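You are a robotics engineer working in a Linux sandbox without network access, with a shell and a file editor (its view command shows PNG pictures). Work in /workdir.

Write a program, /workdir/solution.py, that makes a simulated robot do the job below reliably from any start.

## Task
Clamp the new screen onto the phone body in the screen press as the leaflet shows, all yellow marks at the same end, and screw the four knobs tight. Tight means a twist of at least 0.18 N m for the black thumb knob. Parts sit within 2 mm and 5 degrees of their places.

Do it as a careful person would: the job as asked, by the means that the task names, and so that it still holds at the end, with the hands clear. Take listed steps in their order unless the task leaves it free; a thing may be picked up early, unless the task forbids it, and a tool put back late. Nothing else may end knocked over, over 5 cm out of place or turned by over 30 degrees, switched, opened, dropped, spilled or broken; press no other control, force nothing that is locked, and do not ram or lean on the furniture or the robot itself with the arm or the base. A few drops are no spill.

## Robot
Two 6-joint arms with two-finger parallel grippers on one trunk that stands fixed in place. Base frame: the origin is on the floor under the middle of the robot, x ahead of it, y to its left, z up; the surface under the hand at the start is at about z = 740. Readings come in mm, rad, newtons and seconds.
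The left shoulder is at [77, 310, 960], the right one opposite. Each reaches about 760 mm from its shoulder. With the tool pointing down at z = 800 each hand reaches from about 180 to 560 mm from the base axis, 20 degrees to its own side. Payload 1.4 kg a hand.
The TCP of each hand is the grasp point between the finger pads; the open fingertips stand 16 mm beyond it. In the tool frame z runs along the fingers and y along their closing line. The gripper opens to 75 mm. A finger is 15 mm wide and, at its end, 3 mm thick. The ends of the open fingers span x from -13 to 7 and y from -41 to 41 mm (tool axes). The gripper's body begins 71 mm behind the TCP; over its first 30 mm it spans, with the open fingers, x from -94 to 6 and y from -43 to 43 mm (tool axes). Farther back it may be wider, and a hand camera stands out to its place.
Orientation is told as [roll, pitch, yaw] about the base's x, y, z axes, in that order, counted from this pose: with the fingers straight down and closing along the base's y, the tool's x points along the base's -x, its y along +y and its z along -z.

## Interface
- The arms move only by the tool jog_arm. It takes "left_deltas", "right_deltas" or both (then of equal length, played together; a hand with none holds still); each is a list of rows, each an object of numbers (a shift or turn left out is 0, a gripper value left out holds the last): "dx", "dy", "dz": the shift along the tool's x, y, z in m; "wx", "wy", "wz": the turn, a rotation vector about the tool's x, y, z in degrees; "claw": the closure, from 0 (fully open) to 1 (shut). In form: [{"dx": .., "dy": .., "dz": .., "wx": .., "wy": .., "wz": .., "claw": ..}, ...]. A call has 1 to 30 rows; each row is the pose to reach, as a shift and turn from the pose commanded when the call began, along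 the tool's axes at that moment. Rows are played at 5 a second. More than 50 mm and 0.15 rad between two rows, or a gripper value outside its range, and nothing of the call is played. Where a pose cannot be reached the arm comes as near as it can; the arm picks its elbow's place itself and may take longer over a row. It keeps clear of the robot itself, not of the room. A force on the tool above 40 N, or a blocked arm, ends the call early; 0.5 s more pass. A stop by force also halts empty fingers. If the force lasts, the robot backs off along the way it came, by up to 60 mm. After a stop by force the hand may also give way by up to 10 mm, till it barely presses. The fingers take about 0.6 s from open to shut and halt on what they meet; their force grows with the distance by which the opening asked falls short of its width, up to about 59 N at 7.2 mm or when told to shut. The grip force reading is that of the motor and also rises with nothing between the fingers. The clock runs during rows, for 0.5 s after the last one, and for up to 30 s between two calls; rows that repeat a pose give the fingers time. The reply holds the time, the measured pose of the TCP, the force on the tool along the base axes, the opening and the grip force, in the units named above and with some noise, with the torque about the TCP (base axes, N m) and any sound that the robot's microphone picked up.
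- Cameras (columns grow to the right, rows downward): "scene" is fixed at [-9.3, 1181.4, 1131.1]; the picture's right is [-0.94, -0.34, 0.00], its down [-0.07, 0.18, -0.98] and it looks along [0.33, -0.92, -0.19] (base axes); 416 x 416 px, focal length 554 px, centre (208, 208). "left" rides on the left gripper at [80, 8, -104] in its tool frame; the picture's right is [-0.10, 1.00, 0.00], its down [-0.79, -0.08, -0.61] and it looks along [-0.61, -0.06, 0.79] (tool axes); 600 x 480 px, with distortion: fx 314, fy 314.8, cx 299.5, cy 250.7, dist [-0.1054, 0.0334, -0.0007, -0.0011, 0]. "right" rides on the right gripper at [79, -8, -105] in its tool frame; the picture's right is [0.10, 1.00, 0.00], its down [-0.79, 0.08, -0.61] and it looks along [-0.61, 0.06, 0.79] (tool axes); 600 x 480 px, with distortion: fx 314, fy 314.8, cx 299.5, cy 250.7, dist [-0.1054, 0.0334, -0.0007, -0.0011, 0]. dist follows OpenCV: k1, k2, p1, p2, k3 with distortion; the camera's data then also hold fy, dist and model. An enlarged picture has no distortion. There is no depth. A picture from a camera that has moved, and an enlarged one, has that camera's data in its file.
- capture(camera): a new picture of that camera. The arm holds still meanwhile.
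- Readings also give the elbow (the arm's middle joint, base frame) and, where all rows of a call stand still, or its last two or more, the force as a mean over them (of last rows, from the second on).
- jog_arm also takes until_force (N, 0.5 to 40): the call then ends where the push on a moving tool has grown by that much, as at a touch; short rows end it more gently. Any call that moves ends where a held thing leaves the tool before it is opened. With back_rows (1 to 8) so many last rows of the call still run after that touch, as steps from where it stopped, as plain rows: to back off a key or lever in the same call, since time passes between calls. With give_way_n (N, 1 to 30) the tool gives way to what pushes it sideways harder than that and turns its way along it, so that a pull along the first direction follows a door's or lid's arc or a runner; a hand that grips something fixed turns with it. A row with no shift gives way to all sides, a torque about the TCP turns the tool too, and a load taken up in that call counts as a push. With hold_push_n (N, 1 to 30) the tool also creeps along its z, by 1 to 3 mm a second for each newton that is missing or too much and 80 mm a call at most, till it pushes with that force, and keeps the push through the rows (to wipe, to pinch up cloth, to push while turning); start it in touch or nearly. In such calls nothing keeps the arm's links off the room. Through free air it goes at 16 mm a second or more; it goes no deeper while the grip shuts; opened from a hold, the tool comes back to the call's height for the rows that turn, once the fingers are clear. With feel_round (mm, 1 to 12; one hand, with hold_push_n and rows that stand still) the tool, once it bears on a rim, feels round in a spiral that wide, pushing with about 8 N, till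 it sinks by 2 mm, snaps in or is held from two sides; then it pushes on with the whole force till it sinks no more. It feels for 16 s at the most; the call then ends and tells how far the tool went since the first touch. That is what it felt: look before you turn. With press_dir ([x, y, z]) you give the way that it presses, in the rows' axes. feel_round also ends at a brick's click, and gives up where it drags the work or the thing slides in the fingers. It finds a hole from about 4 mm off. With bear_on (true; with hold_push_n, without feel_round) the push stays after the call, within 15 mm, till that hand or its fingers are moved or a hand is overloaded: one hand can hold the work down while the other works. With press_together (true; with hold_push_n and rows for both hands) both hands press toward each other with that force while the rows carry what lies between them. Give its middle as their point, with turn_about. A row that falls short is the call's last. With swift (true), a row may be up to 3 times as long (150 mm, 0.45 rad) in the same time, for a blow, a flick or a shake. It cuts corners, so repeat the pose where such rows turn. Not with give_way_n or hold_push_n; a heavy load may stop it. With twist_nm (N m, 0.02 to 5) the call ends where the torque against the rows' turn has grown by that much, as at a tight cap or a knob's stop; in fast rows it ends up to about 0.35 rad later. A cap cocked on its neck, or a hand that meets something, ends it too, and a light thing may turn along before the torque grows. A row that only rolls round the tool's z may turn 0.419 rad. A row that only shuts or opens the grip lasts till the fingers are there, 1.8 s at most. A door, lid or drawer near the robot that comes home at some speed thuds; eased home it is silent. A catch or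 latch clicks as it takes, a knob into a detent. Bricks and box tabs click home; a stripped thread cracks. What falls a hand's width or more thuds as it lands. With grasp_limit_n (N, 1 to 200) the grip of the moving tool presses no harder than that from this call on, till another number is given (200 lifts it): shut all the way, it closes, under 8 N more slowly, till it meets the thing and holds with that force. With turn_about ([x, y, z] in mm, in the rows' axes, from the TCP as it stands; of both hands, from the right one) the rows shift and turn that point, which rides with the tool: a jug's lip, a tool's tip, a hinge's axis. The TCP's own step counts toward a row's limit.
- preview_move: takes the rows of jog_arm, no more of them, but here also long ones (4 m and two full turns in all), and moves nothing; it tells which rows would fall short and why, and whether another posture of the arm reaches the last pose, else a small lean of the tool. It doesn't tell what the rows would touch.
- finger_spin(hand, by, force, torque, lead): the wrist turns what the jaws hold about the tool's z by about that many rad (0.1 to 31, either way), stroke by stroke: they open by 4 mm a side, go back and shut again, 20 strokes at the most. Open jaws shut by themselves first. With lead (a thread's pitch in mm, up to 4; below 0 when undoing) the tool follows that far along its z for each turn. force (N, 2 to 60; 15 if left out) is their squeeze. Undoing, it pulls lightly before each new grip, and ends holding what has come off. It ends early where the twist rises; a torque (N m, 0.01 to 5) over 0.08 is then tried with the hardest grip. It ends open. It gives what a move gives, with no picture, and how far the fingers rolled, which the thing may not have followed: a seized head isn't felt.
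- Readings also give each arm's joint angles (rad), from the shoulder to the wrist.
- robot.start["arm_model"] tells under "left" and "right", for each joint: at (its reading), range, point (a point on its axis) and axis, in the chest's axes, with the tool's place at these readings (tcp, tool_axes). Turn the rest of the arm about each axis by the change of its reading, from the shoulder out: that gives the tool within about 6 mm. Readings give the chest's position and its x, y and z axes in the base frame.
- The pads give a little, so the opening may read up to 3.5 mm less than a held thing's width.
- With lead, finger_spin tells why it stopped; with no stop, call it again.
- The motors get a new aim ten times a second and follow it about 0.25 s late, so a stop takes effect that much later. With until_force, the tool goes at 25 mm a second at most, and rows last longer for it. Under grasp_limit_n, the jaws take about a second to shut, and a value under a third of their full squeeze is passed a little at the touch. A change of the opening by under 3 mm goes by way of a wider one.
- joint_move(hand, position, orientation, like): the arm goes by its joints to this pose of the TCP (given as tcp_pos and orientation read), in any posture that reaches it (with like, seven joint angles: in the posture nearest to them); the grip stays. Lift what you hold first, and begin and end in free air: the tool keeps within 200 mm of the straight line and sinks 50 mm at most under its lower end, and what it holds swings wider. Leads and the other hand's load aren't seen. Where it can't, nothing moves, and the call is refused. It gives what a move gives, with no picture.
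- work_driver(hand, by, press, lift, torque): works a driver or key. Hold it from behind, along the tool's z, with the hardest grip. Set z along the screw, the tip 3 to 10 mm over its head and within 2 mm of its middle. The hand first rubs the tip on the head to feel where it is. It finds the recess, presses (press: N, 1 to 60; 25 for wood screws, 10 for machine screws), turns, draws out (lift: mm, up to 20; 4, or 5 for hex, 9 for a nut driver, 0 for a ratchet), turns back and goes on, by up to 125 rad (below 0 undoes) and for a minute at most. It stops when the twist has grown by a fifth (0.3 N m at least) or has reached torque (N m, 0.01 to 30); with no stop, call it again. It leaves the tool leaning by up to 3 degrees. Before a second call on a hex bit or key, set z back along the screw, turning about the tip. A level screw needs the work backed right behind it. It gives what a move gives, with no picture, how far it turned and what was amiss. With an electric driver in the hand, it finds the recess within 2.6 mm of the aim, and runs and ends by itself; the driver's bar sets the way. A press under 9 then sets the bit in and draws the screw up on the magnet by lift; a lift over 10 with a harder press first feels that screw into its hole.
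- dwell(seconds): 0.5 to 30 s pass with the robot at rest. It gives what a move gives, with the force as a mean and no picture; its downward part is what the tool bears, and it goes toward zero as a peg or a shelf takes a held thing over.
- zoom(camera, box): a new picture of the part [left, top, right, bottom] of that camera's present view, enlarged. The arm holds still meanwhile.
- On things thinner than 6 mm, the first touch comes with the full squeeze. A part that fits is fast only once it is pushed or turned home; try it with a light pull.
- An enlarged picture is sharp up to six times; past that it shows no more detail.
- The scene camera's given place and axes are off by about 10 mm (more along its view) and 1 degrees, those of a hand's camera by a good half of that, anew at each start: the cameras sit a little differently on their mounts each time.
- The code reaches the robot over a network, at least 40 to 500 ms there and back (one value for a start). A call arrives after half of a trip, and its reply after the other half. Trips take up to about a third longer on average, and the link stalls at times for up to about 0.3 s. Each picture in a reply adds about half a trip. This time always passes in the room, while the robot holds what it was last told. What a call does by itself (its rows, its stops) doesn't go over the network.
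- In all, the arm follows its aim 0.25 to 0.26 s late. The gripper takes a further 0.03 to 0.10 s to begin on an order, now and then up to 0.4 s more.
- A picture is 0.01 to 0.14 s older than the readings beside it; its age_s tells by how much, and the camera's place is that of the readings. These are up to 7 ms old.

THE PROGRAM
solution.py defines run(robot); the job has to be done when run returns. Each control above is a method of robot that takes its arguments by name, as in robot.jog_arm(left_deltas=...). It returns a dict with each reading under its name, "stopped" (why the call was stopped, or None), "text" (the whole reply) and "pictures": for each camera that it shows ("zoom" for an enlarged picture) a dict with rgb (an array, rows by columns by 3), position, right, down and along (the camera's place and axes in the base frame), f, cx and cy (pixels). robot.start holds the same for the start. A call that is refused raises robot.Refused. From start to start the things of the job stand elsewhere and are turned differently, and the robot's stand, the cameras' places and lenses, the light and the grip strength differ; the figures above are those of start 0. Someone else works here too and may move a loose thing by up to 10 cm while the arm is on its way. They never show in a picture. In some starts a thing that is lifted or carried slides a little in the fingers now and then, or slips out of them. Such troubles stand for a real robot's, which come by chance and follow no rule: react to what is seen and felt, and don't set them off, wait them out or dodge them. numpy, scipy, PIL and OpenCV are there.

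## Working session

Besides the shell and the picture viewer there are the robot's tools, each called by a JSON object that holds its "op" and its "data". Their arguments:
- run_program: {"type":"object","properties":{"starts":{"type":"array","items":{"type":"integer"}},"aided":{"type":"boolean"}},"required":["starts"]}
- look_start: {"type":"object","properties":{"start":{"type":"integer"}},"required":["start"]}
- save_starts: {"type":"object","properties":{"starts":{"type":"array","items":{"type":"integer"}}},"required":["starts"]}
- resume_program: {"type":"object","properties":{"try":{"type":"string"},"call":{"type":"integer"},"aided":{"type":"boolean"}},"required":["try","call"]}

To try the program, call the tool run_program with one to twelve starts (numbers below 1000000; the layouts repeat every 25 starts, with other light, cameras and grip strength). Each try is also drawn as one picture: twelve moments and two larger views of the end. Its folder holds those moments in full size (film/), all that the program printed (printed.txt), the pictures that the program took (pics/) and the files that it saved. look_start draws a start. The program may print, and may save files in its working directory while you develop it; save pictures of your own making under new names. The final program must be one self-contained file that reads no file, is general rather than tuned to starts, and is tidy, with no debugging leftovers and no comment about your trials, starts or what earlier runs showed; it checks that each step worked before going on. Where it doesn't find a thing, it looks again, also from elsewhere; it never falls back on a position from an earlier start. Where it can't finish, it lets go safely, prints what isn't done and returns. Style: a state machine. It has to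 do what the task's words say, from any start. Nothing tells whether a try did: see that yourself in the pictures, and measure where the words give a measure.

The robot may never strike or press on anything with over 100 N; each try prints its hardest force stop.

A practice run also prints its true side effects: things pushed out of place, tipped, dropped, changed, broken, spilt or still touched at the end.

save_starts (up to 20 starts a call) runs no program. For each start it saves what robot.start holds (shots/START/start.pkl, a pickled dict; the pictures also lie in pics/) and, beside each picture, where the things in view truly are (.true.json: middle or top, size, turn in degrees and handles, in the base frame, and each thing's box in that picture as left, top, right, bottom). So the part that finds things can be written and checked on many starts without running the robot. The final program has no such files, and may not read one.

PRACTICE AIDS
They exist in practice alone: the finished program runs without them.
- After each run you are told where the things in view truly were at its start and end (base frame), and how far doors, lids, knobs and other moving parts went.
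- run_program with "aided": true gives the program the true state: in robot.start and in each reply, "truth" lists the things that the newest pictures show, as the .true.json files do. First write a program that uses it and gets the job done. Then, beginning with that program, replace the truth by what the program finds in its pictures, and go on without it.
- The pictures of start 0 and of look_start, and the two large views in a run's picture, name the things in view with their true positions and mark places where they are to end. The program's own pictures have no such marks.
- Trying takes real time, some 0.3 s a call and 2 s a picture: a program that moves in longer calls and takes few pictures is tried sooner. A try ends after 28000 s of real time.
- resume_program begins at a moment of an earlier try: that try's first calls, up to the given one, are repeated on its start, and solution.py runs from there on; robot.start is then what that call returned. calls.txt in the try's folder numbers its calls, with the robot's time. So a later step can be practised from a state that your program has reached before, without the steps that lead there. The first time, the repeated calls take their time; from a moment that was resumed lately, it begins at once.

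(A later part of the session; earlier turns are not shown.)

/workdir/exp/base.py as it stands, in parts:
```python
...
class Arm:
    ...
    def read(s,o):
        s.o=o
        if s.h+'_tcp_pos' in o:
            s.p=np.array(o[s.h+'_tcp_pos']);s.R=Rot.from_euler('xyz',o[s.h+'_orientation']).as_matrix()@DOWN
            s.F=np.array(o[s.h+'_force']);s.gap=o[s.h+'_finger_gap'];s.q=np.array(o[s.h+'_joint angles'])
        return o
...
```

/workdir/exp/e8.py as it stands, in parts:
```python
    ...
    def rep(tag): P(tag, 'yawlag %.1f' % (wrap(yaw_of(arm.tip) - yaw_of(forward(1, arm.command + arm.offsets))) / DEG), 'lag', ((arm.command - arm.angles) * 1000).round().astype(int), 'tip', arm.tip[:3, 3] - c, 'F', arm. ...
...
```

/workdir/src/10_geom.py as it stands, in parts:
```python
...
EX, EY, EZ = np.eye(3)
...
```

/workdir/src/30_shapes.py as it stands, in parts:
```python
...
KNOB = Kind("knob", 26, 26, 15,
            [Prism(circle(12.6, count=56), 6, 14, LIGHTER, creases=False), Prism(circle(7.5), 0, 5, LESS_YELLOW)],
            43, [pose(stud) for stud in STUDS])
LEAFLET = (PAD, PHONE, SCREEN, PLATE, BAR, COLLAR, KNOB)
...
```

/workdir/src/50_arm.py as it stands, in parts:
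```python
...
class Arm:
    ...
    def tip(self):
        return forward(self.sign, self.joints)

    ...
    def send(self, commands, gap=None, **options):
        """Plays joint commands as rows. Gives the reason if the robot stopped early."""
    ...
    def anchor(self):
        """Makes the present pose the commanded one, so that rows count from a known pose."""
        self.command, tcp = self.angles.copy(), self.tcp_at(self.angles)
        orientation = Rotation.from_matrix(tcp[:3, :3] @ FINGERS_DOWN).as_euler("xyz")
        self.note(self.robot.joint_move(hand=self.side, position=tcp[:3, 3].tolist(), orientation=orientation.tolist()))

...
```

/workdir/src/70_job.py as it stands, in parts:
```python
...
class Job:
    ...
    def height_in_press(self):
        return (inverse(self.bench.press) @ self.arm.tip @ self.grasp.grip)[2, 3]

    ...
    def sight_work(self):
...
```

```bash
cd /workdir && cat src/50_arm.py src/60_plan.py
```

```text
# ---------------------------------------------------------------- moving

# How far each joint's command has to lead for the joint to keep sliding.
FRICTION = np.array([2, 26, 16, 15, 12, 10]) * 1e-3
# A shake that dies away leaves the wrist joints at their command, whatever their friction.
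WRIST_SHAKE = np.outer([30, 30, -22, -22, 15, 15, -9, -9, 0], [0, 0, 0, 1, 1, 0.8]) * 1e-3
ROW_SHIFT, ROW_TURN, MOST_ROWS = 48.0, 0.145, 30
TRAVEL_Z = PRESS_Z + STUD_TOP + 35


class Setback(Exception):
    """A step did not work out."""


class Arm:
    """Drives one arm joint by joint, and knows how its readings differ from the truth."""

    def __init__(self, robot, side):
        self.robot, self.side, self.sign = robot, side, 1 if side == "left" else -1
        self.offsets = np.zeros(6)          # true joint angles less read ones
        self.sag = np.zeros(3)              # how far the load keeps the wrist joints from their command
        self.note(robot.start)
        self.command = self.angles.copy()
        picture = robot.start["pictures"].get(side) or robot.capture(camera=side)["pictures"][side]
        self.lens = Lens(picture)
        self.read_mount = inverse(forward(self.sign, self.angles)) @ camera_pose(picture)
        self.mount = self.read_mount        # the camera's true pose from the fingertips

    @property
    def joints(self):
        return self.angles + self.offsets

    @property
    def tip(self):
        return forward(self.sign, self.joints)

    def note(self, reply):
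        """Takes in the readings of a reply. The tool's position is read more finely than the joints."""
        read = np.array(reply[self.side + "_joint angles"])
        self.angles = np.array([-self.sign * read[0], read[1], read[3], read[4],
                                self.sign * (read[5] - np.pi / 2), -self.sign * read[6]])
        turn = Rotation.from_euler("xyz", reply[self.side + "_orientation"]).as_matrix() @ FINGERS_DOWN
        self.sharpen(pose(reply[self.side + "_tcp_pos"], turn) @ pose(TIP_IN_TOOL), 6e-4, 6e-4)
        self.gap = reply[self.side + "_finger_gap"]
        self.force = np.array(reply[self.side + "_force"])
        self.torque = np.array(reply[self.side + "_torque"])

    def sharpen(self, read_tip, turn_noise, joint_noise):
        weights = 1 / np.repeat([0.1, turn_noise], 3)
        system = np.vstack([jacobian(self.sign, self.angles) * weights[:, None], np.eye(6) / joint_noise])
        gaps = np.r_[difference(read_tip, forward(self.sign, self.angles)) * weights, np.zeros(6)]
        self.angles = self.angles + np.linalg.lstsq(system, gaps, rcond=None)[0]

    def tcp_at(self, angles):
        return forward(self.sign, angles) @ pose(-TIP_IN_TOOL)

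    def steps_between(self, start, end, shift, turn):
        change = difference(self.tcp_at(end), self.tcp_at(start))
        return max(norm(change[:3]) / shift, norm(change[3:]) / turn, abs(end - start).max() / (1.5 * turn))

    def send(self, commands, gap=None, **options):
        """Plays joint commands as rows. Gives the reason if the robot stopped early."""
        rows = [self.command]
        for command in commands:
            count = int(1.02 * self.steps_between(rows[-1], command, ROW_SHIFT, ROW_TURN)) + 1
            rows += list(np.linspace(rows[-1], command, count + 1)[1:])
        claw = {} if gap is None else {"claw": float(np.clip(1 - gap / FULL_GAP, 0, 1))}
        for first in range(1, len(rows), MOST_ROWS):
            origin, deltas = inverse(self.tcp_at(self.command)), []
            for row in rows[first:first + MOST_ROWS]:
                step = origin @ self.tcp_at(row)
                values = np.r_[step[:3, 3] / 1000, rot_vector(step[:3, :3]) / DEG].tolist()
                deltas.append(dict(zip(("dx", "dy", "dz", "wx", "wy", "wz"), values), **claw))
            reply = self.robot.jog_arm(**{self.side + "_deltas": deltas}, **options)
            self.command = rows[first + len(deltas) - 1]
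            self.note(reply)
            if reply["stopped"] or "out of reach" in reply["text"]:
                self.anchor()
                return reply["stopped"] or "out of reach"
        return None

    def play(self, commands, gap=None, **options):
        stopped = self.send(commands, gap, **options)
        if stopped:
            raise Setback(f"the {self.side} arm stopped: {stopped}")

    def anchor(self):
        """Makes the present pose the commanded one, so that rows count from a known pose."""
        self.command, tcp = self.angles.copy(), self.tcp_at(self.angles)
        orientation = Rotation.from_matrix(tcp[:3, :3] @ FINGERS_DOWN).as_euler("xyz")
        self.note(self.robot.joint_move(hand=self.side, position=tcp[:3, 3].tolist(), orientation=orientation.tolist()))

    def led(self, path):
        """The commands that make the joints follow the path in spite of their friction."""
        path = np.array(path) - self.offsets
        lead, commands = np.zeros(6), []
        for before, row in zip([self.angles, *path], path):
            lead = np.clip(lead + (row - before) / 3e-3, -1, 1)
            commands.append(row + lead * FRICTION)
        return commands

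    def follow(self, waypoints, gap=None, pace=1.0):
        """Eases through waypoints of joint angles and comes to rest, with slack joints, at the last."""
        waypoints = np.array([self.joints, *waypoints])
        lengths = [self.steps_between(a, b, 40 * pace, 0.13 * pace) + 1e-6 for a, b in zip(waypoints, waypoints[1:])]
        marks = np.r_[0, np.cumsum(lengths)]
        count = int(marks[-1]) + 3
        speeds = np.minimum(1, np.minimum(np.arange(1, count + 1) / 2, np.arange(count, 0, -1) / 4))
        times = np.cumsum(speeds) / speeds.sum() * marks[-1]
        commands = self.led(np.array([np.interp(times, marks, column) for column in waypoints.T]).T)
        self.play(commands + [commands[-1], waypoints[-1] - self.offsets], gap)

    def at_height(self, joints, z, point=(0, 0, 0)):
        """The joints with the shoulder alone turned so that a point of the hand lies at the height z."""
        joints = np.array(joints)
        axis = toward(joints[0] + np.pi / 2)
        pivot = np.array([SHOULDER_X, self.sign * SHOULDER_Y, SHOULDER_Z]) + toward(joints[0]) * SHOULDER_OUT
        for _ in range(4):
            here = apply(forward(self.sign, joints), point)
            joints[1] += np.clip((z - here[2]) / min(np.cross(axis, here - pivot)[2], -50), -0.4, 0.4)
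        return joints

    def plumb(self, joints, z, step):
        """A path that takes the fingertips to the height z, straight up or down as far as the arm's reach allows."""
        path, start = [joints], forward(self.sign, joints)[2, 3]
        for height in np.linspace(start, z, int(abs(z - start) / step) + 2)[1:]:
            tip = forward(self.sign, path[-1])
            straight = joints_for(self.sign, moved(tip, (max(0.1 - trunk_room(tip), 0), 0, height - tip[2, 3])))
            path.append(self.at_height(path[-1], height) if straight is None else straight)
        return path

    def travel(self, goal, gap=None, z=TRAVEL_Z, pace=1.0):
        """Goes up to the height z, across, and down to the goal."""
        def raised(joints):
            return self.plumb(joints, max(z, forward(self.sign, joints)[2, 3]), 25)

        up, down = raised(self.joints), raised(goal)[::-1]
        across = [raised(joints)[-1] for joints in np.linspace(up[-1], down[0], 8)]
        self.follow(up + across + down, gap, pace)
        self.sag = np.zeros(3)

    def rise(self, height):
        self.follow(self.plumb(self.joints, self.tip[2, 3] + height, 10), pace=0.25)

    def lower(self, z):
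        """Lowers the fingertips straight toward z and leaves them bearing on what they meet."""
        commands = self.led(self.plumb(self.joints, z, 3))
        self.play(commands + commands[-1:] * 2)

    def swing(self, z, point=(0, 0, 0)):
        """Moves a point of the hand toward the height z by the shoulder alone, friction holding the other joints.

        The arm is so soft that it bears on what it meets with about a newton for each 3 mm that are left."""
        depth = apply(self.tip, point)[2] - z
        goal = self.at_height(self.joints, z, point) - self.offsets
        commands = np.tile(self.command, (int(abs(depth) / 3) + 2, 1))
        commands[:, 1] = np.linspace(self.angles[1], goal[1], len(commands)) + (1 if depth > 0 else -1.25) * FRICTION[1]
        self.play([*commands, commands[-1]])

    def landing(self, want, point):
        """The joints that, by shoulder and wrist alone, give a point of the hand its place and yaw in the pose `want`."""
        joints, free, matched = self.joints, [1, 3, 4, 5], [0, 1, 2, 5]
        for _ in range(4):
            miss = difference(want @ pose(point), forward(self.sign, joints) @ pose(point))
            joints[free] += np.linalg.solve(jacobian(self.sign, joints, point)[np.ix_(matched, free)], miss[matched])
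        return joints

    def aim(self, want, point, within, radius):
        """Sets the arm so that swinging down brings a point of the hand to its place in the pose `want`.

        Only the wrist can make small steps, so the whole arm moves only if the wrist would tilt the hand too much."""
        target = apply(want, point)
        goal, _ = nearest_joints(self.sign, want, target, 12 * DEG)
        if goal is None:
            raise Setback("the place is out of reach")
        if norm(difference(forward(self.sign, self.landing(want, point)), forward(self.sign, goal))[3:]) > 2 * DEG:
            self.follow([self.at_height(goal, max(apply(self.tip, point)[2], target[2] + 14), point)], pace=0.25)
        for shakes in range(10):
            miss = difference(forward(self.sign, self.at_height(self.joints, target[2], point)) @ pose(point), want @ pose(point))
            if norm(miss[:3]) + abs(miss[5]) * radius < within * (1 + shakes / 8):
                break
            wrist = (self.landing(want, point) - self.offsets)[3:]
            self.play(np.r_[self.command[0], self.angles[1], self.command[2], wrist + self.sag] + WRIST_SHAKE)
            self.sag += 0.35 * (wrist - self.angles[3:])

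    def set_gap(self, gap, **options):
        self.play([self.angles] * 3, gap, **options)

    def look(self, point=None, radius=None, box=None):
        """A view from the hand's camera: all of it, or enlarged around a point."""
        if point is not None:
            seen = apply(inverse(self.tip @ self.mount), point)
            half = np.clip(self.lens.focal[0] * radius / max(seen[2], 50), 40, 240) * np.array([1.25, 1])
            centre = np.clip(self.lens.project(seen), half, self.lens.size - half)
            box = np.r_[centre - half, centre + half].round().astype(int).tolist() if half[1] < 200 else None
        if box is None:
            picture = self.robot.capture(camera=self.side)["pictures"][self.side]
        else:
            picture = self.robot.zoom(camera=self.side, box=box)["pictures"]["zoom"]
        self.sharpen(camera_pose(picture) @ inverse(self.read_mount), 3e-4, 2e-3)
        tip = self.tip
        return View(picture, tip @ self.mount, [solid.at(tip) for solid in hand_solids(round(self.gap))[:-1]])

    def viewpoint(self, point, distance, yaw, lean):
        """The joints from which the point shows at this distance, clear of the fingers; None if there are none."""
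        turn = tool_rotation(yaw, lean)
        tip = pose(point - turn @ apply(self.mount, distance * unit([0, -0.36, 1])), turn)
        return joints_for(self.sign, tip)


def calibrate(arms, sightings, tips, press):
    """Finds the joint offsets, the camera mounts and the press's pose.

    A sighting is an arm, its read angles and the press's pose from its camera; tips are in the cameras' frames."""
    of_an_arm = np.r_[np.array([0.7, 1, 1, 2.3, 2.3, 2.3]) * DEG, np.full(3, 7.0), np.full(3, 0.6 * DEG)]
    spreads = np.r_[np.tile(of_an_arm, len(arms)), 100, 100, 1, 1]

    def unpack(scaled):
        values = scaled * spreads
        own = {arm: (part[:6], moved(arm.read_mount, part[6:9], part[9:]))
               for arm, part in zip(arms, values[:-4].reshape(-1, 12))}
        return own, moved(press, values[-4:-1], EZ * values[-1])

    def misfit(scaled):
        own, frame = unpack(scaled)
        rows = [apply(own[arm][1], tip) / 0.15 for arm, tip in tips.items()]
        for arm, angles, seen in sightings:
            offsets, mount = own[arm]
            error = difference(forward(arm.sign, angles + offsets) @ mount @ seen, frame) / np.repeat([1, 0.3 * DEG], 3)
            rows.append(error / (1 + error @ error / 25) ** 0.25)
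        return np.concatenate([scaled, *rows])

    own, frame = unpack(least_squares(misfit, np.zeros(len(spreads)), max_nfev=15).x)
    for arm in arms:
        arm.offsets, arm.mount = own[arm]
    return frame


# ---------------------------------------------------------------- planning

LEANS = np.arange(-36, 40, 3) * DEG
WEDGE = np.array([np.sin(WEDGE_LEAN), 0, np.cos(WEDGE_LEAN)])       # a finger's middle line, in tool axes
EASEL = np.array([(BOARD_HALF[0] + 20 + 0.3 * z, y, z) for y in range(-220, 221, 20) for z in range(-20, 220, 20)])
SHARED_SPOTS = [np.array([x, y, 0.0]) for x in range(280, 480, 15) for y in range(-100, 200, 20)]


@dataclass
class Grasp:
    arm: Arm
    tip: np.ndarray         # the fingertips' pose on the part
    joints: np.ndarray
    grip: np.ndarray        # the part's pose from the fingertips once they have shut
    cost: float
    gap: float = FULL_GAP
    taken: np.ndarray = None    # the grip as it was last known for sure
    seat: np.ndarray = None     # where the part goes in the press; None if it is to be set down anew
    goal: np.ndarray = None     # the joints that take it there


def tips_around(point, turn, z):
    """The pose of fingertips that reach down to z and have the point in the middle of their pads."""
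    middle_line = turn @ WEDGE
    return pose(point + middle_line * (z - point[2]) / middle_line[2], turn)


def settled(kind, grip):
    """The grip as the shutting fingers leave it: the part lies midway between them and square to them."""
    if kind.round:
        across = unit(EY - grip[1, 2] * grip[:3, 2])
    else:
        across = max((side * axis for axis in grip[:3, 1:3].T for side in (1, -1)), key=lambda axis: axis[1])
    turn = unit(np.cross(across, EY)) * np.arccos(min(across[1], 1))
    middle = apply(grip, kind.middle)
    grip = moved(turned_about(grip, middle, turn), -middle[1] * EY)
    return turned_over(kind, grip) if grip[2, 2] > 0 and kind in (BAR, COLLAR) else grip


def turned_over(kind, frame):
    return frame @ pose(EZ * kind.height, rot(EX * np.pi))


def hand_for(kind, frame, grip, yaw):
    """The fingertips' pose that holds the part at the frame; a round part is turned so that the hand has this yaw."""
    tip = frame @ inverse(grip)
    return turned_about(tip, frame[:3, 3], EZ * (yaw - yaw_of(tip))) if kind.round else tip


def yaw_of(tip):
    return heading(np.cross(tip[:3, 1], EZ))


class Bench:
    """What is known to stand where, and the ways of handling a part among it."""

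    def __init__(self):
        self.shape = PressShape()
        self.press = self.board = None
        self.loose = []

    def free_seats(self, kind):
        taken = [part.frame[:2, 3] for part in self.shape.seated if part.kind is kind]
        return [seat for seat in kind.seats if all(norm(seat[:2, 3] - place) > 10 for place in taken)]

    def press_rims(self, above=0.0):
        points = apply(self.press, np.vstack([self.shape.rims, *(part.rims for part in self.shape.seated)]))
        return points[points[:, 2] > above]

    def obstacles(self, near, but=None):
        points = np.vstack([self.press_rims(), apply(self.board, EASEL),
                            *(part.rims for part in self.loose if part is not but and part.score > SURE)])
        return points[norm(points - near) < 220]

    def room(self, tip, gap, obstacles):
        """How far the hand keeps off the obstacles, and its bulk off the ground."""
        bulk = apply(tip, hand_corners(gap)[4:])
        distances = [(bulk[..., 2] - ground_z(self.board, bulk, 30)).min() - 8]
        if len(obstacles):
            distances += [solid.distance(apply(inverse(tip), obstacles)).min() for solid in hand_solids(gap)]
        return min(distances)

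    def grasps(self, arm, part):
        """The ways in which the arm reaches the part, neighbours aside."""
        kind, frame = part.kind, part.frame
        if kind.round and abs(frame[2, 2]) > np.cos(20 * DEG):
            yaws = np.arange(0, 2 * np.pi, 15 * DEG)
        else:
            yaws = heading(frame[:3, 2 if kind.round else 0]) + np.array([0, np.pi])
        offsets = (0,) if kind.round else (0, -5, 5, -20, 20, -35, 35, -48, 48) if kind.flat else (0, -12, 12, -24, 24)
        for yaw, offset in product(yaws, offsets):
            point = apply(frame, kind.middle + offset * EX)
            sweep = point + np.outer([-1, 0, 1], toward(yaw + np.pi / 2)) * (kind.width / 2 + 10)
            ground = np.r_[ground_z(self.board, sweep, 6), ground_z(self.board, sweep, -6)]
            z = max(ground.max(), point[2] - max(kind.middle[2] + 2.5, 0 if kind.flat else kind.width / 2))
            if z > point[2] + 2:
                continue
            for lean in LEANS:
                tip = tips_around(point, tool_rotation(yaw, lean), z)
                joints = joints_for(arm.sign, tip)
                if joints is not None:
                    cost = (strain(joints) + (offset / 25) ** 2 + abs(lean - WEDGE_LEAN) + 0.3 * joints[5] ** 2
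                            + np.ptp(ground) / 4)
                    yield Grasp(arm, tip, joints, settled(kind, inverse(tip) @ frame), cost)

    def choose_gap(self, grasp, part, least_room):
        """Finds an opening with which the fingers swing down past the part and its neighbours."""
        others, top = self.obstacles(part.middle, part), part.rims[:, 2].max()
        tips = [grasp.tip, forward(grasp.arm.sign, grasp.arm.at_height(grasp.joints, top))]
        for spare in (26, 40, 14):
            grasp.gap = min(part.kind.width + spare, FULL_GAP)
            if all(self.room(tip, grasp.gap, others) > least_room and self.room(tip, grasp.gap, part.rims) > 3 for tip in tips):
                return True
        return False

    def to_seat(self, arm, part, grip):
        """The best free seat for a part that is held so: cost, seat and the joints at its entry."""
        kind, options = part.kind, []
        for seat, end in product(self.free_seats(kind), (0,) if kind.round or kind in MARKED else (0, np.pi)):
            seat = moved(seat, turn=EZ * end)
            entry = self.press @ moved(seat, EZ * kind.entry_z)
            tip = hand_for(kind, entry, grip, bearing(arm.sign, entry[:3, 3]))
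            joints, tilt = nearest_joints(arm.sign, tip, entry[:3, 3], (10 if kind is BAR else 2) * DEG)
            home = moved(tip, EZ * (kind.seat_z - kind.entry_z))
            if joints is not None and self.room(home, kind.width + 6, self.press_rims(home[2, 3] + 8)) > 3:
                options.append((strain(joints) + tilt / DEG - seat[0, 3] / 60, seat, joints))
        return min(options, key=lambda option: option[0], default=None)

    def direct(self, arm, part, least_room):
        """A grasp with which the arm can take the part straight to a seat."""
        grasps, known = [], {}
        for grasp in self.grasps(arm, part):
            key = (grasp.grip[:3, 2:] * [40, 0.5]).round().astype(int).tobytes(), part.kind.round or grasp.grip[1, 1] > 0
            if key not in known:
                known[key] = self.to_seat(arm, part, grasp.grip)
            if known[key] is not None:
                cost, grasp.seat, grasp.goal = known[key]
                grasp.cost += cost
                grasps.append(grasp)
        grasps.sort(key=lambda grasp: grasp.cost)
        return next((grasp for grasp in grasps if self.choose_gap(grasp, part, least_room)), None)

    def free_spots(self, part, tip, grip):
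        """Poses, turned like `tip`, that set the held part down on level ground and clear of everything."""
        lying = Part(part.kind, pose(rotation=tip[:3, :3]) @ grip)
        rims, solid = lying.rims, Solid.around(lying.rims)
        for spot in SHARED_SPOTS:
            ground = np.r_[ground_z(self.board, rims + spot, 12), ground_z(self.board, rims + spot, -25)]
            spot = spot + EZ * (ground[0] - min(rims[:, 2].min(), 0))
            others = self.obstacles(spot, part)
            level_with = np.c_[others[:, :2] - spot[:2], np.full(len(others), lying.middle[2])]
            space = solid.distance(level_with).min(initial=45)
            short_of_risers = apply(inverse(self.board), rims + spot)[:, 0].max() < -15
            if np.ptp(ground) == 0 and space > 12 and short_of_risers:
                yield norm(spot[:2] - [360, 20]) / 150 + (45 - space) / 10, pose(spot, tip[:3, :3])

    def to_ground(self, arm, part, grip, then):
        """The joints that set the held part down as upright as can be, and if upright within reach of the arm `then`."""
        kind = part.kind
        turns = [rot(EX * roll) @ tool_rotation(0, lean) for roll in (0, -36 * DEG, 36 * DEG)
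                 for lean in np.arange(LEANS[0], LEANS[-1], DEG / 2)]
        turn = max(turns, key=lambda turn: turn[2] @ grip[:3, 2])
        upright = turn[2] @ grip[:3, 2] > np.cos(10 * DEG)
        options = []
        for yaw in np.arange(0, 2 * np.pi, 20 * DEG):
            for cost, tip in self.free_spots(part, pose(rotation=rot(EZ * yaw) @ turn), grip):
                joints = joints_for(arm.sign, tip)
                if joints is not None:
                    options.append((cost + strain(joints) + 0.3 * wrap(yaw) ** 2, tip, joints, yaw))
        options.sort(key=lambda option: option[0])
        clear, tried = [], set()
        for _, tip, joints, yaw in options:
            if yaw not in tried and self.room(tip, round(kind.width + 14), self.obstacles(tip[:3, 3], part)) > 6:
                if not upright or self.direct(then, Part(kind, tip @ grip), -np.inf):
                    return joints
                clear.append(joints)
                tried.add(yaw)
        return clear[0] if clear else None

    def plan(self, left, right, part):
        """How to go on with the part: straight to its seat if the left arm can, else to where it then can."""
        for least_room in (5, 2, -np.inf):
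            grasp = self.direct(left, part, least_room)
            if grasp is not None:
                return grasp
            grasps = [grasp for arm in (left, right) for grasp in self.grasps(arm, part)]
            for grasp in grasps:
                upright_at = np.arctan2(-grasp.grip[0, 2], -grasp.grip[2, 2])
                grasp.cost += abs(upright_at - np.clip(upright_at, LEANS[0], LEANS[-1])) / (3 * DEG)
            grasps.sort(key=lambda grasp: grasp.cost)
            grasp = next((grasp for grasp in grasps if self.choose_gap(grasp, part, least_room)), None)
            if grasp is not None:
                return grasp
        return None

    def stroke(self, arm, knob):
        """The longest clockwise path of the hand around a seated knob, as joint angles."""
        centre = apply(self.press, knob.frame[:3, 3] * [1, 1, 0] + EZ * (STUD_TOP + 6))
        obstacles = self.obstacles(centre)
        obstacles = obstacles[norm((obstacles - centre)[:, :2]) > KNOB.width]
        best, ahead = [], bearing(arm.sign, centre)
        for lean in np.arange(18, 38, 3) * DEG:
            def side(sign):
                for yaw in ahead + sign * np.arange(3.5, 70, 7) * DEG:
                    tip = tips_around(centre, tool_rotation(yaw, lean), centre[2] - 11)
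                    joints = joints_for(arm.sign, tip)
                    if joints is None or strain(joints) > 0.8 or self.room(tip, 44, obstacles) < 5:
                        return
                    yield joints

            path = list(side(1))[::-1] + list(side(-1))
            if len(path) > len(best) + 1:
                best = path
        return best
```

```bash
cd /workdir && cat src/70_job.py dev/log.py
```

```text
# ---------------------------------------------------------------- the job

class State(Enum):
    CALIBRATE = auto()
    SURVEY = auto()
    CHOOSE = auto()
    MEASURE = auto()
    PICK = auto()
    SET_DOWN = auto()
    INSERT = auto()
    START_KNOB = auto()
    SCREW = auto()
    VERIFY = auto()
    RECOVER = auto()
    LEAVE = auto()
    END = auto()


PRESS_LOOKOUTS = [(520, 100), (520, -50), (450, 220), (400, 50), (580, 160), (450, -180)]
SURVEY_POINTS = [(610, 110), (470, 100), (320, 110), (320, 330), (470, 330), (610, 330)]
FINGERTIP_BOX = [155, 120, 445, 300]
SEARCH = [(0, 0), (0, 0), (1, 0), (-1, 0), (0, 0), (2, 0), (-2, 0), (0.5, 1), (-0.5, -1), (0.5, -1), (-0.5, 1)]
CARRY_GRIP, SPIN_GRIP = 200, 20
MOST_SETBACKS, MOST_SURVEYS = 40, 4


class Job:
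    """Each state has a method of its name, which gives the next state or raises a Setback."""

    def __init__(self, robot):
        self.robot, self.bench = robot, Bench()
        self.left, self.right = self.arms = Arm(robot, "left"), Arm(robot, "right")
        self.arm = None             # the arm that is at work; the other one is parked
        self.part = self.grasp = None
        self.holding = False
        self.board_colours = {}
        self.setbacks = self.surveys = 0

    # ------------------------------------------------------------ states

    def calibrate(self):
        """Finds the press, and from many views of it how each arm's readings are off."""
        bench, tips, sightings = self.bench, {}, []
        for arm in self.arms:
            arm.anchor()
            self.park(arm)
        for arm in self.arms:
            self.use(arm)
            tips[arm] = self.find_fingertips()
            arm.mount = moved(arm.read_mount, -apply(arm.read_mount, tips[arm]))
            view, fit = self.find_press()
            prior = level(np.r_[fit.frame[:2, 3], PRESS_Z], heading(fit.frame[:3, 0]))
            for joints in [None, *self.varied_viewpoints(prior[:3, 3])]:
                if joints is not None:
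                    arm.travel(joints, z=TRAVEL_Z + 15)
                    view = arm.look(bench.press[:3, 3], 115)
                    guesses = [moved(bench.press, EZ * z, EZ * yaw * DEG) for z in (-10, 0, 10) for yaw in (-3, 0, 3)]
                    loose = spread_of(30, 30, 6, 6)
                    fit = refine([view], bench.shape, locate([view], bench.shape, guesses, loose, 35).frame, loose, 2)
                if fit.good(0.7):
                    sightings.append((arm, arm.angles, inverse(view.frame) @ fit.frame))
                    bench.press = bench.board = calibrate(self.arms, sightings, tips, prior)
            if sum(sighting[0] is arm for sighting in sightings) < 5:
                raise Setback(f"the {arm.side} camera has too few good views of the press")
        self.sightings = sightings
        return State.SURVEY

    def survey(self):
        """Looks over the whole bench, each time from other places."""
        self.bench.loose = []
        nudge, yaw = 40 * toward(2.0 * self.surveys) * min(self.surveys, 1), 0.4 * np.sin(2.0 * self.surveys)
        self.surveys += 1
        for arm in (self.right, self.left):
            self.use(arm)
            views = [self.look_from_above(np.array([x, arm.sign * y, TABLE_Z]) + nudge, 340, yaw) for x, y in SURVEY_POINTS]
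            views = [view for view in views if view is not None]
            self.board_colours[arm] = board_colour(views, self.bench.board)
            for view in views:
                self.note_parts(view)
        return State.CHOOSE

    def choose(self):
        kind = next((kind for kind in LEAFLET if self.bench.free_seats(kind)), None)
        if kind is None:
            return State.LEAVE
        candidates = [part for part in self.bench.loose if part.kind is kind]
        if not candidates:
            return State.SURVEY if self.surveys < MOST_SURVEYS else State.LEAVE
        self.part = max(candidates, key=lambda part: part.score)
        return State.MEASURE

    def measure(self):
        """Finds from two near views how the chosen part lies, and plans how to take it."""
        part, kind = self.part, self.part.kind
        arm = self.use(self.left if part.middle[1] > -60 + (part.middle[0] - 400) / 3 else self.right)
        views = []
        for joints in self.stereo_viewpoints(part.middle, 225 + kind.length / 4):
            arm.travel(joints, FULL_GAP)
            views.append(arm.look(part.middle, kind.length / 2 + 28))
        fit = locate(views, kind, postures(kind, part.frame), spread_of(8, 6, 2 if kind.flat else 20, 8), 20, keep=6)
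        frame = marked_end_first(views, kind, fit.frame) if kind in MARKED else fit.frame
        if not fit.good(0.6) or frame is None:
            self.bench.loose.remove(part)
            if part.score > SURE:
                self.look_around(part.middle)
            return State.CHOOSE
        part.frame, part.score = stood_up(kind, frame), 2.0
        self.grasp = self.bench.plan(self.left, self.right, part)
        if self.grasp is None:
            self.bench.loose.remove(part)
            raise Setback(f"a {kind.name} cannot be reached")
        return State.PICK

    def pick(self):
        part, kind, grasp = self.part, self.part.kind, self.grasp
        arm = self.use(grasp.arm)
        top = part.rims[:, 2].max()
        on_ground = grasp.tip[2, 3] < ground_z(self.bench.board, grasp.tip[:3, 3], 20) + 2
        arm.travel(arm.at_height(grasp.joints, top + 14), grasp.gap)
        self.track_part(spread_of(6, 2.5, 1, 3), 14)
        for _ in range(3):
            arm.aim(grasp.tip, np.zeros(3), 1.0 if kind.round else 2.0, 25)
            arm.swing(grasp.tip[2, 3] - (7 if on_ground else 1))
            landed = arm.tip[2, 3] - grasp.tip[2, 3]
            if on_ground and abs(landed) < 4:
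                part.frame, grasp.tip = moved(part.frame, EZ * landed), moved(grasp.tip, EZ * landed)
            self.track_part(spread_of(3, 0.5 if on_ground else 1.5, 1, 2), 6)
            miss = apply(inverse(level(arm.tip[:3, 3], yaw_of(arm.tip))), grasp.tip[:3, 3])
            if abs(miss[0]) < (1.5 if kind.round else 5) and abs(miss[1]) < 5 and miss[2] > -3:
                break
            arm.swing(top + 8)
        else:
            raise Setback(f"the fingers do not get down beside the {kind.name}")
        grasp.grip = grasp.taken = settled(kind, inverse(arm.tip) @ stood_up(kind, part.frame))
        self.holding = True
        arm.set_gap(0, grasp_limit_n=CARRY_GRIP)
        self.check_hold()
        arm.rise(40)
        self.check_hold()
        self.sight_grip(arm.look(apply(arm.tip @ grasp.grip, kind.middle), kind.length / 2 + 20))
        if grasp.seat is None:
            return State.SET_DOWN
        return State.START_KNOB if kind is KNOB else State.INSERT

    def set_down(self):
        arm, part, grip = self.arm, self.part, self.grasp.grip
        joints = self.bench.to_ground(arm, part, grip, self.left)
        if joints is None:
            raise Setback(f"there is no free place for the {part.kind.name}")
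        z = forward(arm.sign, joints)[2, 3]
        arm.travel(arm.at_height(joints, z + 14), pace=0.6)
        self.check_hold()
        arm.aim(forward(arm.sign, joints), np.zeros(3), 5, 25)
        arm.swing(z - 7)
        part.frame = arm.tip @ grip
        self.let_go()
        return State.MEASURE

    def insert(self):
        """Sets the held part on its pins or studs, aiming anew from each touch until it slides down them."""
        arm, kind = self.arm, self.part.kind
        self.hover()
        for offset in SEARCH:
            self.touch_down(offset)
            if self.height_in_press() > kind.entry_z - 2:
                self.lift_off()
                continue
            arm.lower(arm.tip[2, 3] - self.height_in_press() + kind.seat_z - 5)
            self.sight_work()
            if self.height_in_press() < kind.seat_z + 8:
                self.let_go()
                return State.VERIFY
            arm.rise(kind.entry_z + 14 - self.height_in_press())
            self.sight_work()
        raise Setback(f"the {kind.name} does not go in")

    def start_knob(self):
        """A knob sinks only 2 mm onto its stud, so a first touch beside the hole finds the stud's top."""
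        self.hover()
        top = self.touch_down((0, 3))
        self.lift_off()
        for offset in SEARCH:
            if self.touch_down(offset) < top - 1.1:
                return State.SCREW
            self.lift_off()
        raise Setback("the knob does not find its thread")

    def screw(self):
        raise NotImplementedError

    def verify(self):
        arm, kind, bench = self.arm, self.part.kind, self.bench
        seat = moved(self.grasp.seat, EZ * kind.seat_z)
        arm.travel(self.stereo_viewpoints(apply(bench.press, seat[:3, 3]), 220)[0], FULL_GAP)
        view = arm.look(apply(bench.press, EZ * 20), 100)
        self.sight_press(view)
        if kind.round:
            view = arm.look(apply(bench.press, seat[:3, 3]), 35)
        fit = locate([view], kind, [bench.press @ seat], spread_of(3, 0.3, 0.5, 2), 5)
        bench.loose.remove(self.part)
        bench.shape.seated.append(Part(kind, seat))
        return State.CHOOSE

    def recover(self):
        return State.END

    def leave(self):
        for arm in self.arms:
            self.park(arm)
        return State.END

    # ------------------------------------------------------------ handling

    @staticmethod
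    def park(arm):
        arm.travel(joints_for(arm.sign, pose((290, arm.sign * 420, 940), tool_rotation(0, 0))), FULL_GAP)

    def use(self, arm):
        if self.arm not in (None, arm):
            self.park(self.arm)
        self.arm = arm
        return arm

    def check_hold(self):
        width = np.ptp(apply(self.grasp.grip, self.part.kind.rims)[:, 1])
        if not -5 < self.arm.gap - width < 2.5:
            raise Setback(f"the {self.part.kind.name} is not in the fingers")

    def let_go(self):
        self.arm.set_gap(self.arm.gap + (10 if self.part.kind.flat else 16))
        self.holding = False
        self.arm.rise(45)

    def hover(self):
        arm, goal = self.arm, self.grasp.goal
        arm.travel(arm.at_height(goal, forward(arm.sign, goal)[2, 3] + 18), pace=0.6)
        self.sight_work()
        self.aim_at_seat((0, 0), 2.5)
        self.sight_work()

    def aim_at_seat(self, offset, within):
        """Aims the held part at its entry, or beside it by an offset ahead of and across the hand."""
        arm, kind, grasp = self.arm, self.part.kind, self.grasp
        yaw = yaw_of(forward(arm.sign, grasp.goal))
        entry = moved(self.bench.press @ moved(grasp.seat, EZ * kind.entry_z), rot(EZ * yaw)[:, :2] @ offset)
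        arm.aim(hand_for(kind, entry, grasp.grip, yaw), grasp.grip[:3, 3], within, 0 if kind.round else 47)

    def touch_down(self, offset):
        """Swings the held part down on its entry. Gives the height at which it comes to rest."""
        arm, kind, point = self.arm, self.part.kind, self.grasp.taken[:3, 3]
        self.aim_at_seat(offset, 0.4 if kind is KNOB else 0.7)
        arm.swing(arm.tip[2, 3] - self.height_in_press() + kind.entry_z - 6)
        self.sight_work()
        return apply(arm.tip, point)[2]

    def lift_off(self):
        """The part rests on top of its pins or studs, which tells how far it is from the camera."""
        arm, grasp, kind = self.arm, self.grasp, self.part.kind
        too_high = self.height_in_press() - STUD_TOP
        if not kind.flat and abs(too_high) < 3:
            sight = unit(grasp.grip[:3, 3] - arm.mount[:3, 3])
            grasp.grip = grasp.taken = moved(grasp.grip, -sight * too_high / (arm.tip[2, :3] @ sight))
        arm.swing(arm.tip[2, 3] + 9)

    def height_in_press(self):
        return (inverse(self.bench.press) @ self.arm.tip @ self.grasp.grip)[2, 3]

    # ------------------------------------------------------------ looking

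    def look_from_above(self, point, distance, yaw):
        options = (self.arm.viewpoint(point, distance, yaw, lean * DEG) for lean in range(0, 50, 4))
        joints = next((joints for joints in options if joints is not None), None)
        if joints is None:
            return None
        self.arm.travel(joints, FULL_GAP)
        return self.arm.look()

    def varied_viewpoints(self, point):
        arm = self.arm
        options = [arm.viewpoint(point, distance, bearing(arm.sign, point) + yaw * DEG, lean * DEG)
                   for distance, yaw, lean in product((230, 270, 320), range(-80, 81, 20), range(-10, 41, 10))]
        options = [joints for joints in options if joints is not None and forward(arm.sign, joints)[2, 3] > TRAVEL_Z + 15]
        chosen = [arm.joints]
        for _ in range(min(8, len(options))):
            chosen.append(max(options, key=lambda joints: norm((joints - np.array(chosen)) * [2, 1, 1, 1, 1, 0.4]).min()))
        return sorted(chosen[1:], key=lambda joints: joints[5])

    def stereo_viewpoints(self, point, distance):
        """The steepest view of a point, and one from about 30 degrees beside it."""
        arm, options = self.arm, []
        for yaw, lean, farther in product(range(-60, 61, 20), range(-15, 41, 5), (0, 40, 80)):
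            joints = arm.viewpoint(point, distance + farther, bearing(arm.sign, point) + yaw * DEG, lean * DEG)
            if joints is not None and forward(arm.sign, joints)[2, 3] > TRAVEL_Z - 10:
                ray = unit(apply(forward(arm.sign, joints), arm.mount[:3, 3]) - point)
                options.append((np.arccos(ray[2]) + abs(yaw) / 600 + farther / 250 + 0.1 * strain(joints), ray, joints))
        if not options:
            raise Setback("there is no place to look from")
        _, first_ray, first = min(options, key=lambda option: option[0])
        second = min(options, key=lambda option: option[0] + 3 * abs(norm(option[1] - first_ray) - 30 * DEG))[2]
        return first, second

    def find_fingertips(self):
        arm, views = self.arm, []
        for x, y, lean in ((290, 420, 0), (270, 280, -10), (330, 200, -15), (330, 480, -15), (290, 350, 0)):
            arm.travel(joints_for(arm.sign, pose((x, arm.sign * y, 940), tool_rotation(0, lean * DEG))), FULL_GAP)
            views.append(arm.look(box=FINGERTIP_BOX))
            middle = fingertips(views[-2:], arm.read_mount) if len(views) > 1 else None
            if middle is not None:
                return middle
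        raise Setback(f"the {arm.side} camera does not show its fingertips")

    def find_press(self):
        known = [] if self.bench.press is None else [self.bench.press[:2, 3]]
        for (x, y), (distance, aside) in product(known + PRESS_LOOKOUTS, ((350, 0), (310, 0.4))):
            point = np.array([x, y, PRESS_Z])
            view = self.look_from_above(point, distance, bearing(self.arm.sign, point) + aside)
            fit = view and spot_press(view, self.bench.shape)
            if fit:
                return view, fit
        raise Setback("the press is nowhere to be seen")

    def note_parts(self, view):
        bench = self.bench
        for kind, score, frame in spot_parts(view, bench.board, self.board_colours[self.arm]):
            new = Part(kind, frame, score)
            if np.all(abs(apply(inverse(bench.press), new.middle)[:2]) < np.array([bench.shape.length, bench.shape.width]) / 2):
                new.score /= 2
            twins = [part for part in bench.loose if part.kind is kind and norm(part.middle - new.middle) < 14 + kind.length / 10]
            if all(part.score < new.score for part in twins):
                bench.loose = [part for part in bench.loose if part not in twins] + [new]

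    def look_around(self, point):
        for aside in (-0.4, 0.4):
            view = self.look_from_above(point, 330, bearing(self.arm.sign, point) + aside)
            if view is not None:
                self.note_parts(view)

    def track_part(self, spread, reach):
        """Finds the part between the open fingers, and moves the planned grasp along with it."""
        part, kind, grasp = self.part, self.part.kind, self.grasp
        fit = locate([self.arm.look(part.middle, kind.length / 2 + 22)], kind, [part.frame], spread, reach)
        if not fit.good():
            raise Setback(f"the {kind.name} is no longer where it was")
        change = difference(fit.frame, part.frame)
        grasp.tip = moved(turned_about(grasp.tip, part.frame[:3, 3], EZ * change[5]), change[:3])
        part.frame = fit.frame

    def sight_grip(self, view):
        tip, grasp = self.arm.tip, self.grasp
        spread = block_diag(tip[:3, :3], tip[:3, :3]) @ np.diag([1, 0.4, 1, 0.3 * DEG, 0.3 * DEG, 0.5 * DEG])
        sight = unit(apply(tip, grasp.taken[:3, 3]) - view.eye)
        spread[:3] -= 0.95 * np.outer(sight, sight) @ spread[:3]
        fit = locate([view], self.part.kind, [tip @ grasp.taken], spread, 4)
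        if fit.good():
            grasp.grip = inverse(tip) @ fit.frame

    def sight_press(self, view):
        bench = self.bench
        fit = locate([view], bench.shape, [pose(bench.press[:3, 3], bench.board[:3, :3])], spread_of(3, 2, 0.4, 0.6), 7)
        if not fit.good():
            raise Setback("the press is no longer where it was")
        bench.press = fit.frame

    def sight_work(self):
        arm, kind = self.arm, self.part.kind
        self.check_hold()
        centre = apply(arm.tip, self.grasp.grip[:3, 3])
        view = arm.look(centre - EZ * 15, 75 if kind.round else 200)
        self.sight_grip(arm.look(centre, 28) if kind.round else view)
        view.blockers += kind.solids(arm.tip @ self.grasp.grip)
        self.sight_press(view)


def run(robot):
    job, state = Job(robot), State.CALIBRATE
    while state is not State.END:
        try:
            state = getattr(job, state.name.lower())()
        except (Setback, robot.Refused) as setback:
            print(f"{state.name.lower()}: {setback}")
            state = State.RECOVER


# ======================= dev logging
import pickle as _pk, traceback as _tb, time as _time, sys as _sys, io as _io, base64 as _b64, zlib as _zl
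np.set_printoptions(precision=1, suppress=True, linewidth=200)
LOG = []; OUT = []; RESUME = {}; QUIET = True
U6 = np.array([1, 1, 1, 1 / DEG, 1 / DEG, 1 / DEG])
class _Rec:
    def __init__(s, r): s._r = r; s.start = r.start; s.Refused = r.Refused; s.n = 0; s.t = 0; s.last = r.start
    def __getattr__(s, name):
        f = getattr(s._r, name)
        def call(**kw):
            try: o = f(**kw)
            finally: s.n += 1
            s.t = o.get('t', s.t); s.last = o
            for p in o.get('pictures', {}).values(): p['n'] = s.n
            LOG.append(dict(kind='call', name=name, n=s.n, kw={k: v for k, v in kw.items() if 'deltas' not in k}, o={k: v for k, v in o.items() if k != 'pictures'}))
            if o.get('stopped'): P('   STOP', o['stopped'])
            extra = [l for l in o.get('text', '').split('\n') if l and not l.startswith(('left_', 'right_', 't:', 'chest', 'left joints', 'right joints'))]
            if extra and name not in ('zoom', 'capture'): P('   TEXT', extra)
            return o
        return call
_vi = View.__init__
def _view_init(s, picture, frame, blockers=()):
    _vi(s, picture, frame, blockers); s.n = picture.get('n')
View.__init__ = _view_init
def vinfo(v): return dict(n=v.n, frame=v.frame, blockers=[b.planes for b in v.blockers])
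_look = Arm.look
def _look2(s, *a, **k):
    v = _look(s, *a, **k)
    LOG.append(dict(kind='look', tag=_sys._getframe(1).f_code.co_name, state=STATE, side=s.side, angles=s.angles.copy(), command=s.command.copy(), offsets=s.offsets, mount=s.mount, read_mount=s.read_mount, gap=s.gap, **vinfo(v)))
    return v
Arm.look = _look2
_send = Arm.send
def _send2(s, *a, **k):
    r = _send(s, *a, **k)
    f = _sys._getframe(1); f = f.f_back if f.f_code.co_name == 'play' else f
    LOG.append(dict(kind='sent', tag=f.f_code.co_name, state=STATE, n=ROBOT.n, side=s.side, angles=s.angles.copy(), command=s.command.copy(), tip=s.tip, force=s.force, torque=s.torque, gap=s.gap))
    if f.f_code.co_name in ('swing', 'lower', 'set_gap'): P('   ', f.f_code.co_name, 'tip', s.tip[:3, 3], 'lag', ((s.command - s.angles) * 1000).round(), 'F', s.force, 'gap', s.gap)
    return r
Arm.send = _send2
_locate = locate
def locate(views, shape, guesses, spread, reach, **k):
    f = _locate(views, shape, guesses, spread, reach, **k)
    tag = _sys._getframe(1).f_code.co_name
    LOG.append(dict(kind='fit', tag=tag, state=STATE, n=ROBOT.n, views=[vinfo(v) for v in views], shape=getattr(shape, 'name', 'press'), seated=[(p.kind.name, p.frame) for p in getattr(shape, 'seated', [])], guesses=guesses, spread=spread, reach=reach, frame=f.frame, share=f.share, count=f.count))
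    g = min(guesses, key=lambda g: norm(difference(f.frame, g) * U6))
    P('    fit', tag, getattr(shape, 'name', 'press'), '%.2f' % f.share, f.count, 'at', f.frame[:3, 3], 'tilt %.0f' % (tilt_of(f.frame) / DEG), 'd', difference(f.frame, g) * U6)
    return f
ROBOT = None; STATE = None; JOB = None
def P(*a): OUT.append(' '.join(map(str, ('[%d %.0f]' % (ROBOT.n, ROBOT.t), *a))))
def PP(*a): P(*a); print(OUT[-1])
def _named(): return dict({k.name: k for k in (PAD, PHONE, SCREEN, PLATE, BAR, COLLAR, KNOB)}, robot=ROBOT, **{c.__name__: c for c in (Job, Arm, Bench, Part, Grasp, Lens, PressShape, Fit)}, **{'S' + s.name: s for s in State})
def _freeze(o, memo):
    for k, v in _NAMED.items():
        if o is v: return ('@', k)
    if type(o).__name__ in _NAMED:
        if id(o) in memo: return ('#', id(o))
        memo[id(o)] = 1
        return ('O', id(o), type(o).__name__, [(k, _freeze(v, memo)) for k, v in vars(o).items()])
    if isinstance(o, dict): return ('D', [(_freeze(k, memo), _freeze(v, memo)) for k, v in o.items()])
    if isinstance(o, (list, tuple, set)): return ('L', type(o), [_freeze(v, memo) for v in o])
    return ('V', o)
def _thaw(t, memo):
    if t[0] == '@': return _NAMED[t[1]]
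    if t[0] == '#': return memo[t[1]]
    if t[0] == 'O':
        o = memo[t[1]] = Job(ROBOT) if t[2] == 'Job' and False else object.__new__(_NAMED[t[2]])
        for k, v in t[3]: setattr(o, k, _thaw(v, memo))
        return o
    if t[0] == 'D': return {_thaw(k, memo): _thaw(v, memo) for k, v in t[1]}
    if t[0] == 'L': return t[1](_thaw(v, memo) for v in t[2])
    return t[1]
def hook(job, state): return state
def resumed(job): pass
def run(robot):
    global ROBOT, STATE, JOB, _NAMED
    ROBOT = _Rec(robot); t0 = _time.time(); _NAMED = _named()
    try:
        if RESUME and robot.start.get('t', 1) > 0:
            st = robot.start if 'left_tcp_pos' in robot.start else ROBOT.dwell(seconds=0.5)
            key = min(RESUME, key=lambda k: abs(k[0] - st['t']) + norm(np.subtract(k[1], st['left_tcp_pos'])))
            n, name, frozen = _pk.loads(_zl.decompress(_b64.b64decode(RESUME[key]))); ROBOT.n += n; ROBOT.n0 = n
            job, state = _thaw(frozen, {}), State[name]; resumed(job)
        else:
            job, state = Job(ROBOT), State.CALIBRATE
        JOB = job
        while True:
            LOG.append(dict(kind='state', n=ROBOT.n, t=ROBOT.t, name=state.name, job=_freeze(job, {})))
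            state = hook(job, state)
            if state is State.END: break
            STATE = state.name
            P(state.name, job.part.kind.name if job.part else '', job.part.middle if job.part else '')
            if state is State.CHOOSE: P('  loose', ' '.join('%s:%.2f(%d,%d)' % (p.kind.name[:6], p.score, *p.middle[:2]) for p in job.bench.loose if p.score > .7))
            if state is State.PICK: P('  grasp', job.grasp.arm.side, 'yaw %.0f lean %.0f' % (yaw_of(job.grasp.tip) / DEG, np.arcsin(-job.grasp.tip[2, 0]) / DEG), 'gap', job.grasp.gap, 'cost %.1f' % job.grasp.cost, 'seat', None if job.grasp.seat is None else job.grasp.seat[:2, 3])
            try: state = getattr(job, state.name.lower())()
            except (Setback, robot.Refused) as e:
                PP('SETBACK', state.name, e); state = job.after_setback(state) if hasattr(job, 'after_setback') else State.RECOVER
    except Exception: PP(_tb.format_exc()[-900:])
    _pk.dump(LOG, open('log.pkl', 'wb')); open('out.txt', 'w').write('\n'.join(OUT) + '\n')
    print('calls', ROBOT.n, 'sim', round(ROBOT.t), 'wall', round(_time.time() - t0), 'cpu', round(_time.process_time()))
```

```bash
cd /workdir && cat exp/e8.py && cat tools/res.py && cat tools/b.sh && cat exp/e7.py && cat exp/e7b.py && ls runs | tail -20
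```

```text
_sw = Job.sight_work
def _sw2(s):
    _sw(s); f = inverse(s.bench.press) @ s.arm.tip @ s.grasp.grip
    P('   REL', f[:3, 3] - s.grasp.seat[:3, 3], 'axis', f[:2, 2] / DEG, 'grip', s.grasp.grip[:3, 3])
Job.sight_work = _sw2
def knob_truth():
    T = ROBOT.last.get('truth') or []
    T = T['things'] if isinstance(T, dict) else T
    return [{k: v for k, v in t.items() if k not in ('name', 'size', 'box', 'foot_top_z')} for t in T if 'knob' in t['name'] and t['centre'][2] > 790 or 'base' in t['name'] and (t['yaw'] != -90 or t['centre'][0] != 538)]
def resumed(job):
    global LEAFLET
    LEAFLET = (KNOB,)
    if ROBOT.n0 == 330: KNOB.seats = [KNOB.seats[1]] * 2
def hook(job, state): return state
def screw(s):
    arm, bench = s.arm, s.bench
    seat = moved(s.grasp.seat, EZ * KNOB.seat_z); c = apply(bench.press, seat[:3, 3])
    def rep(tag): P(tag, 'yawlag %.1f' % (wrap(yaw_of(arm.tip) - yaw_of(forward(1, arm.command + arm.offsets))) / DEG), 'lag', ((arm.command - arm.angles) * 1000).round().astype(int), 'tip', arm.tip[:3, 3] - c, 'F', arm.force, 'T', arm.torque.tolist(), 'gap', arm.gap, ROBOT.last['left_grip_force'], knob_truth())
    if s.height_in_press() > 49.3:
        down = (arm.tip[:3, :3].T @ -EZ).tolist()
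        arm.send([arm.command] * 3, hold_push_n=6, feel_round=4, press_dir=down); arm.anchor(); rep('feel'); s.sight_work()
    path = []
    for a in np.arange(5, 70, 5) * DEG:
        j = joints_for(1, moved(turned_about(arm.tip, c, -EZ * a), -6 * EZ))
        if j is None: break
        path.append(j)
    cm = arm.led(path); arm.play(cm + cm[-1:], 0, grasp_limit_n=SPIN_GRIP); rep('first %d' % (5 * len(path)))
    arm.set_gap(42); arm.look(c + 10 * EZ, 28); rep('open') if 0 else None
    stroke = bench.stroke(arm, Part(KNOB, seat)); P('stroke', 5 * len(stroke) - 5)
    arm.rise(30); arm.travel(stroke[0], 42, z=arm.tip[2, 3], pace=.6); rep('start')
    high = 0
    for k in range(36):
        cm = arm.led(stroke[1:]); arm.play([arm.command] * 5 + cm + cm[-1:], 0); rep('turn %d' % k)
        high += abs(arm.command - arm.angles)[5] > 0.03
        if k % 6 == 0 or high: arm.look(c + 10 * EZ, 28)
        if high >= 3: break
        cm = arm.led(stroke[-2::-1]); arm.play([arm.angles] * 3 + cm + [cm[-1], stroke[0] - arm.offsets], 42)
    arm.set_gap(42); arm.rise(40); arm.look(c + 10 * EZ, 28)
    return State.END
Job.screw = screw
# usage: res.py 012/8:102 012/6:106 -> exp/resume.py with the job states at those calls (or lists checkpoints: 012/8)
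import sys,pickle,zlib,base64
R={}
for a in sys.argv[1:]:
    r,*n=a.split(':');L=pickle.load(open('/workdir/runs/%s_start%s/log.pkl'%tuple(r.split('/')),'rb'))
    S=[e for e in L if e['kind']=='state']
    if not n: print(r,' '.join('%d:%s'%(e['n'],e['name'][:4]) for e in S));continue
    n,*name=n[0].split(',');n=int(n);e=[e for e in S if e['n']<=n][-1]
    o=[c for c in L if c['kind']=='call' and c['n']<=n and 't' in c['o']][-1]['o']
    R[(o['t'],tuple(o['left_tcp_pos']))]=base64.b64encode(zlib.compress(pickle.dumps((n,name[0] if name else e['name'],e['job'])))).decode();print(a,e['name'],e['n'],o['t'])
if R: open('/workdir/exp/resume.py','w').write('RESUME = %r\n'%R)
#!/bin/bash
cd /workdir; cat src/*.py dev/log.py "$@" > solution.py; python3 -m py_compile solution.py
_sw = Job.sight_work
def _sw2(s):
    _sw(s); f = inverse(s.bench.press) @ s.arm.tip @ s.grasp.grip
    P('   REL', f[:3, 3] - s.grasp.seat[:3, 3], 'axis', f[:2, 2] / DEG, 'yaw %.1f' % (wrap(heading(f[:3, 0]), np.pi / 2) / DEG), 'grip', s.grasp.grip[:3, 3])
Job.sight_work = _sw2
def hook(job, state):
    if state is State.SURVEY and job.surveys == 0:
        E = np.array([difference(forward(a.sign, q + a.offsets) @ a.mount @ s, job.bench.press) * U6 for a, q, s in job.sightings])
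        P('resid', len(E), E.std(0).round(2).tolist(), job.bench.press[:3, 3])
    return State.END if state is State.SCREW else state
_hook = hook
def hook(job, state):
    global LEAFLET
    x = round(ROBOT.start['left_tcp_pos'][0])
    if x in (259, 260): LEAFLET = (BAR, COLLAR, KNOB); BAR.seat_z = 0; COLLAR.seat_z = 10
    if x in (278, 279): LEAFLET = (COLLAR, KNOB); COLLAR.seat_z = 0
    if x in (310, 311, 312): LEAFLET = (KNOB,)
    if ROBOT.t > 650: return State.END
    return _hook(job, state)
009_start12
009_start13
010_start14
011_start10
011_start11
011_start14
011_start2
011_start20
011_start9
012_start0
012_start1
012_start3
012_start4
012_start6
012_start8
013_start0
014_start0
014_start1
014_start3
014_start4
```

```bash
cd /workdir && python3 - <<'E'
s=open('exp/e8.py').read()
s=s.replace("""    if s.height_in_press() > 49.3:
        down = (arm.tip[:3, :3].T @ -EZ).tolist()
        arm.send([arm.command] * 3, hold_push_n=6, feel_round=4, press_dir=down); arm.anchor(); rep('feel'); s.sight_work()
""","    rep('in')\n")
s=s.replace("    LEAFLET = (KNOB,)\n","    LEAFLET = (KNOB,)\n    for a in job.arms: a.sag = np.zeros(3)\n    if job.grasp: job.grasp.taken = job.grasp.grip\n")
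open('exp/e8.py','w').write(s)
E
python3 tools/res.py 012/0:330 012/8:102; tools/b.sh exp/resume.py exp/e8.py
```

```text
012/0:330 VERIFY 330 681.1
012/8:102 SCREW 102 194.3
```

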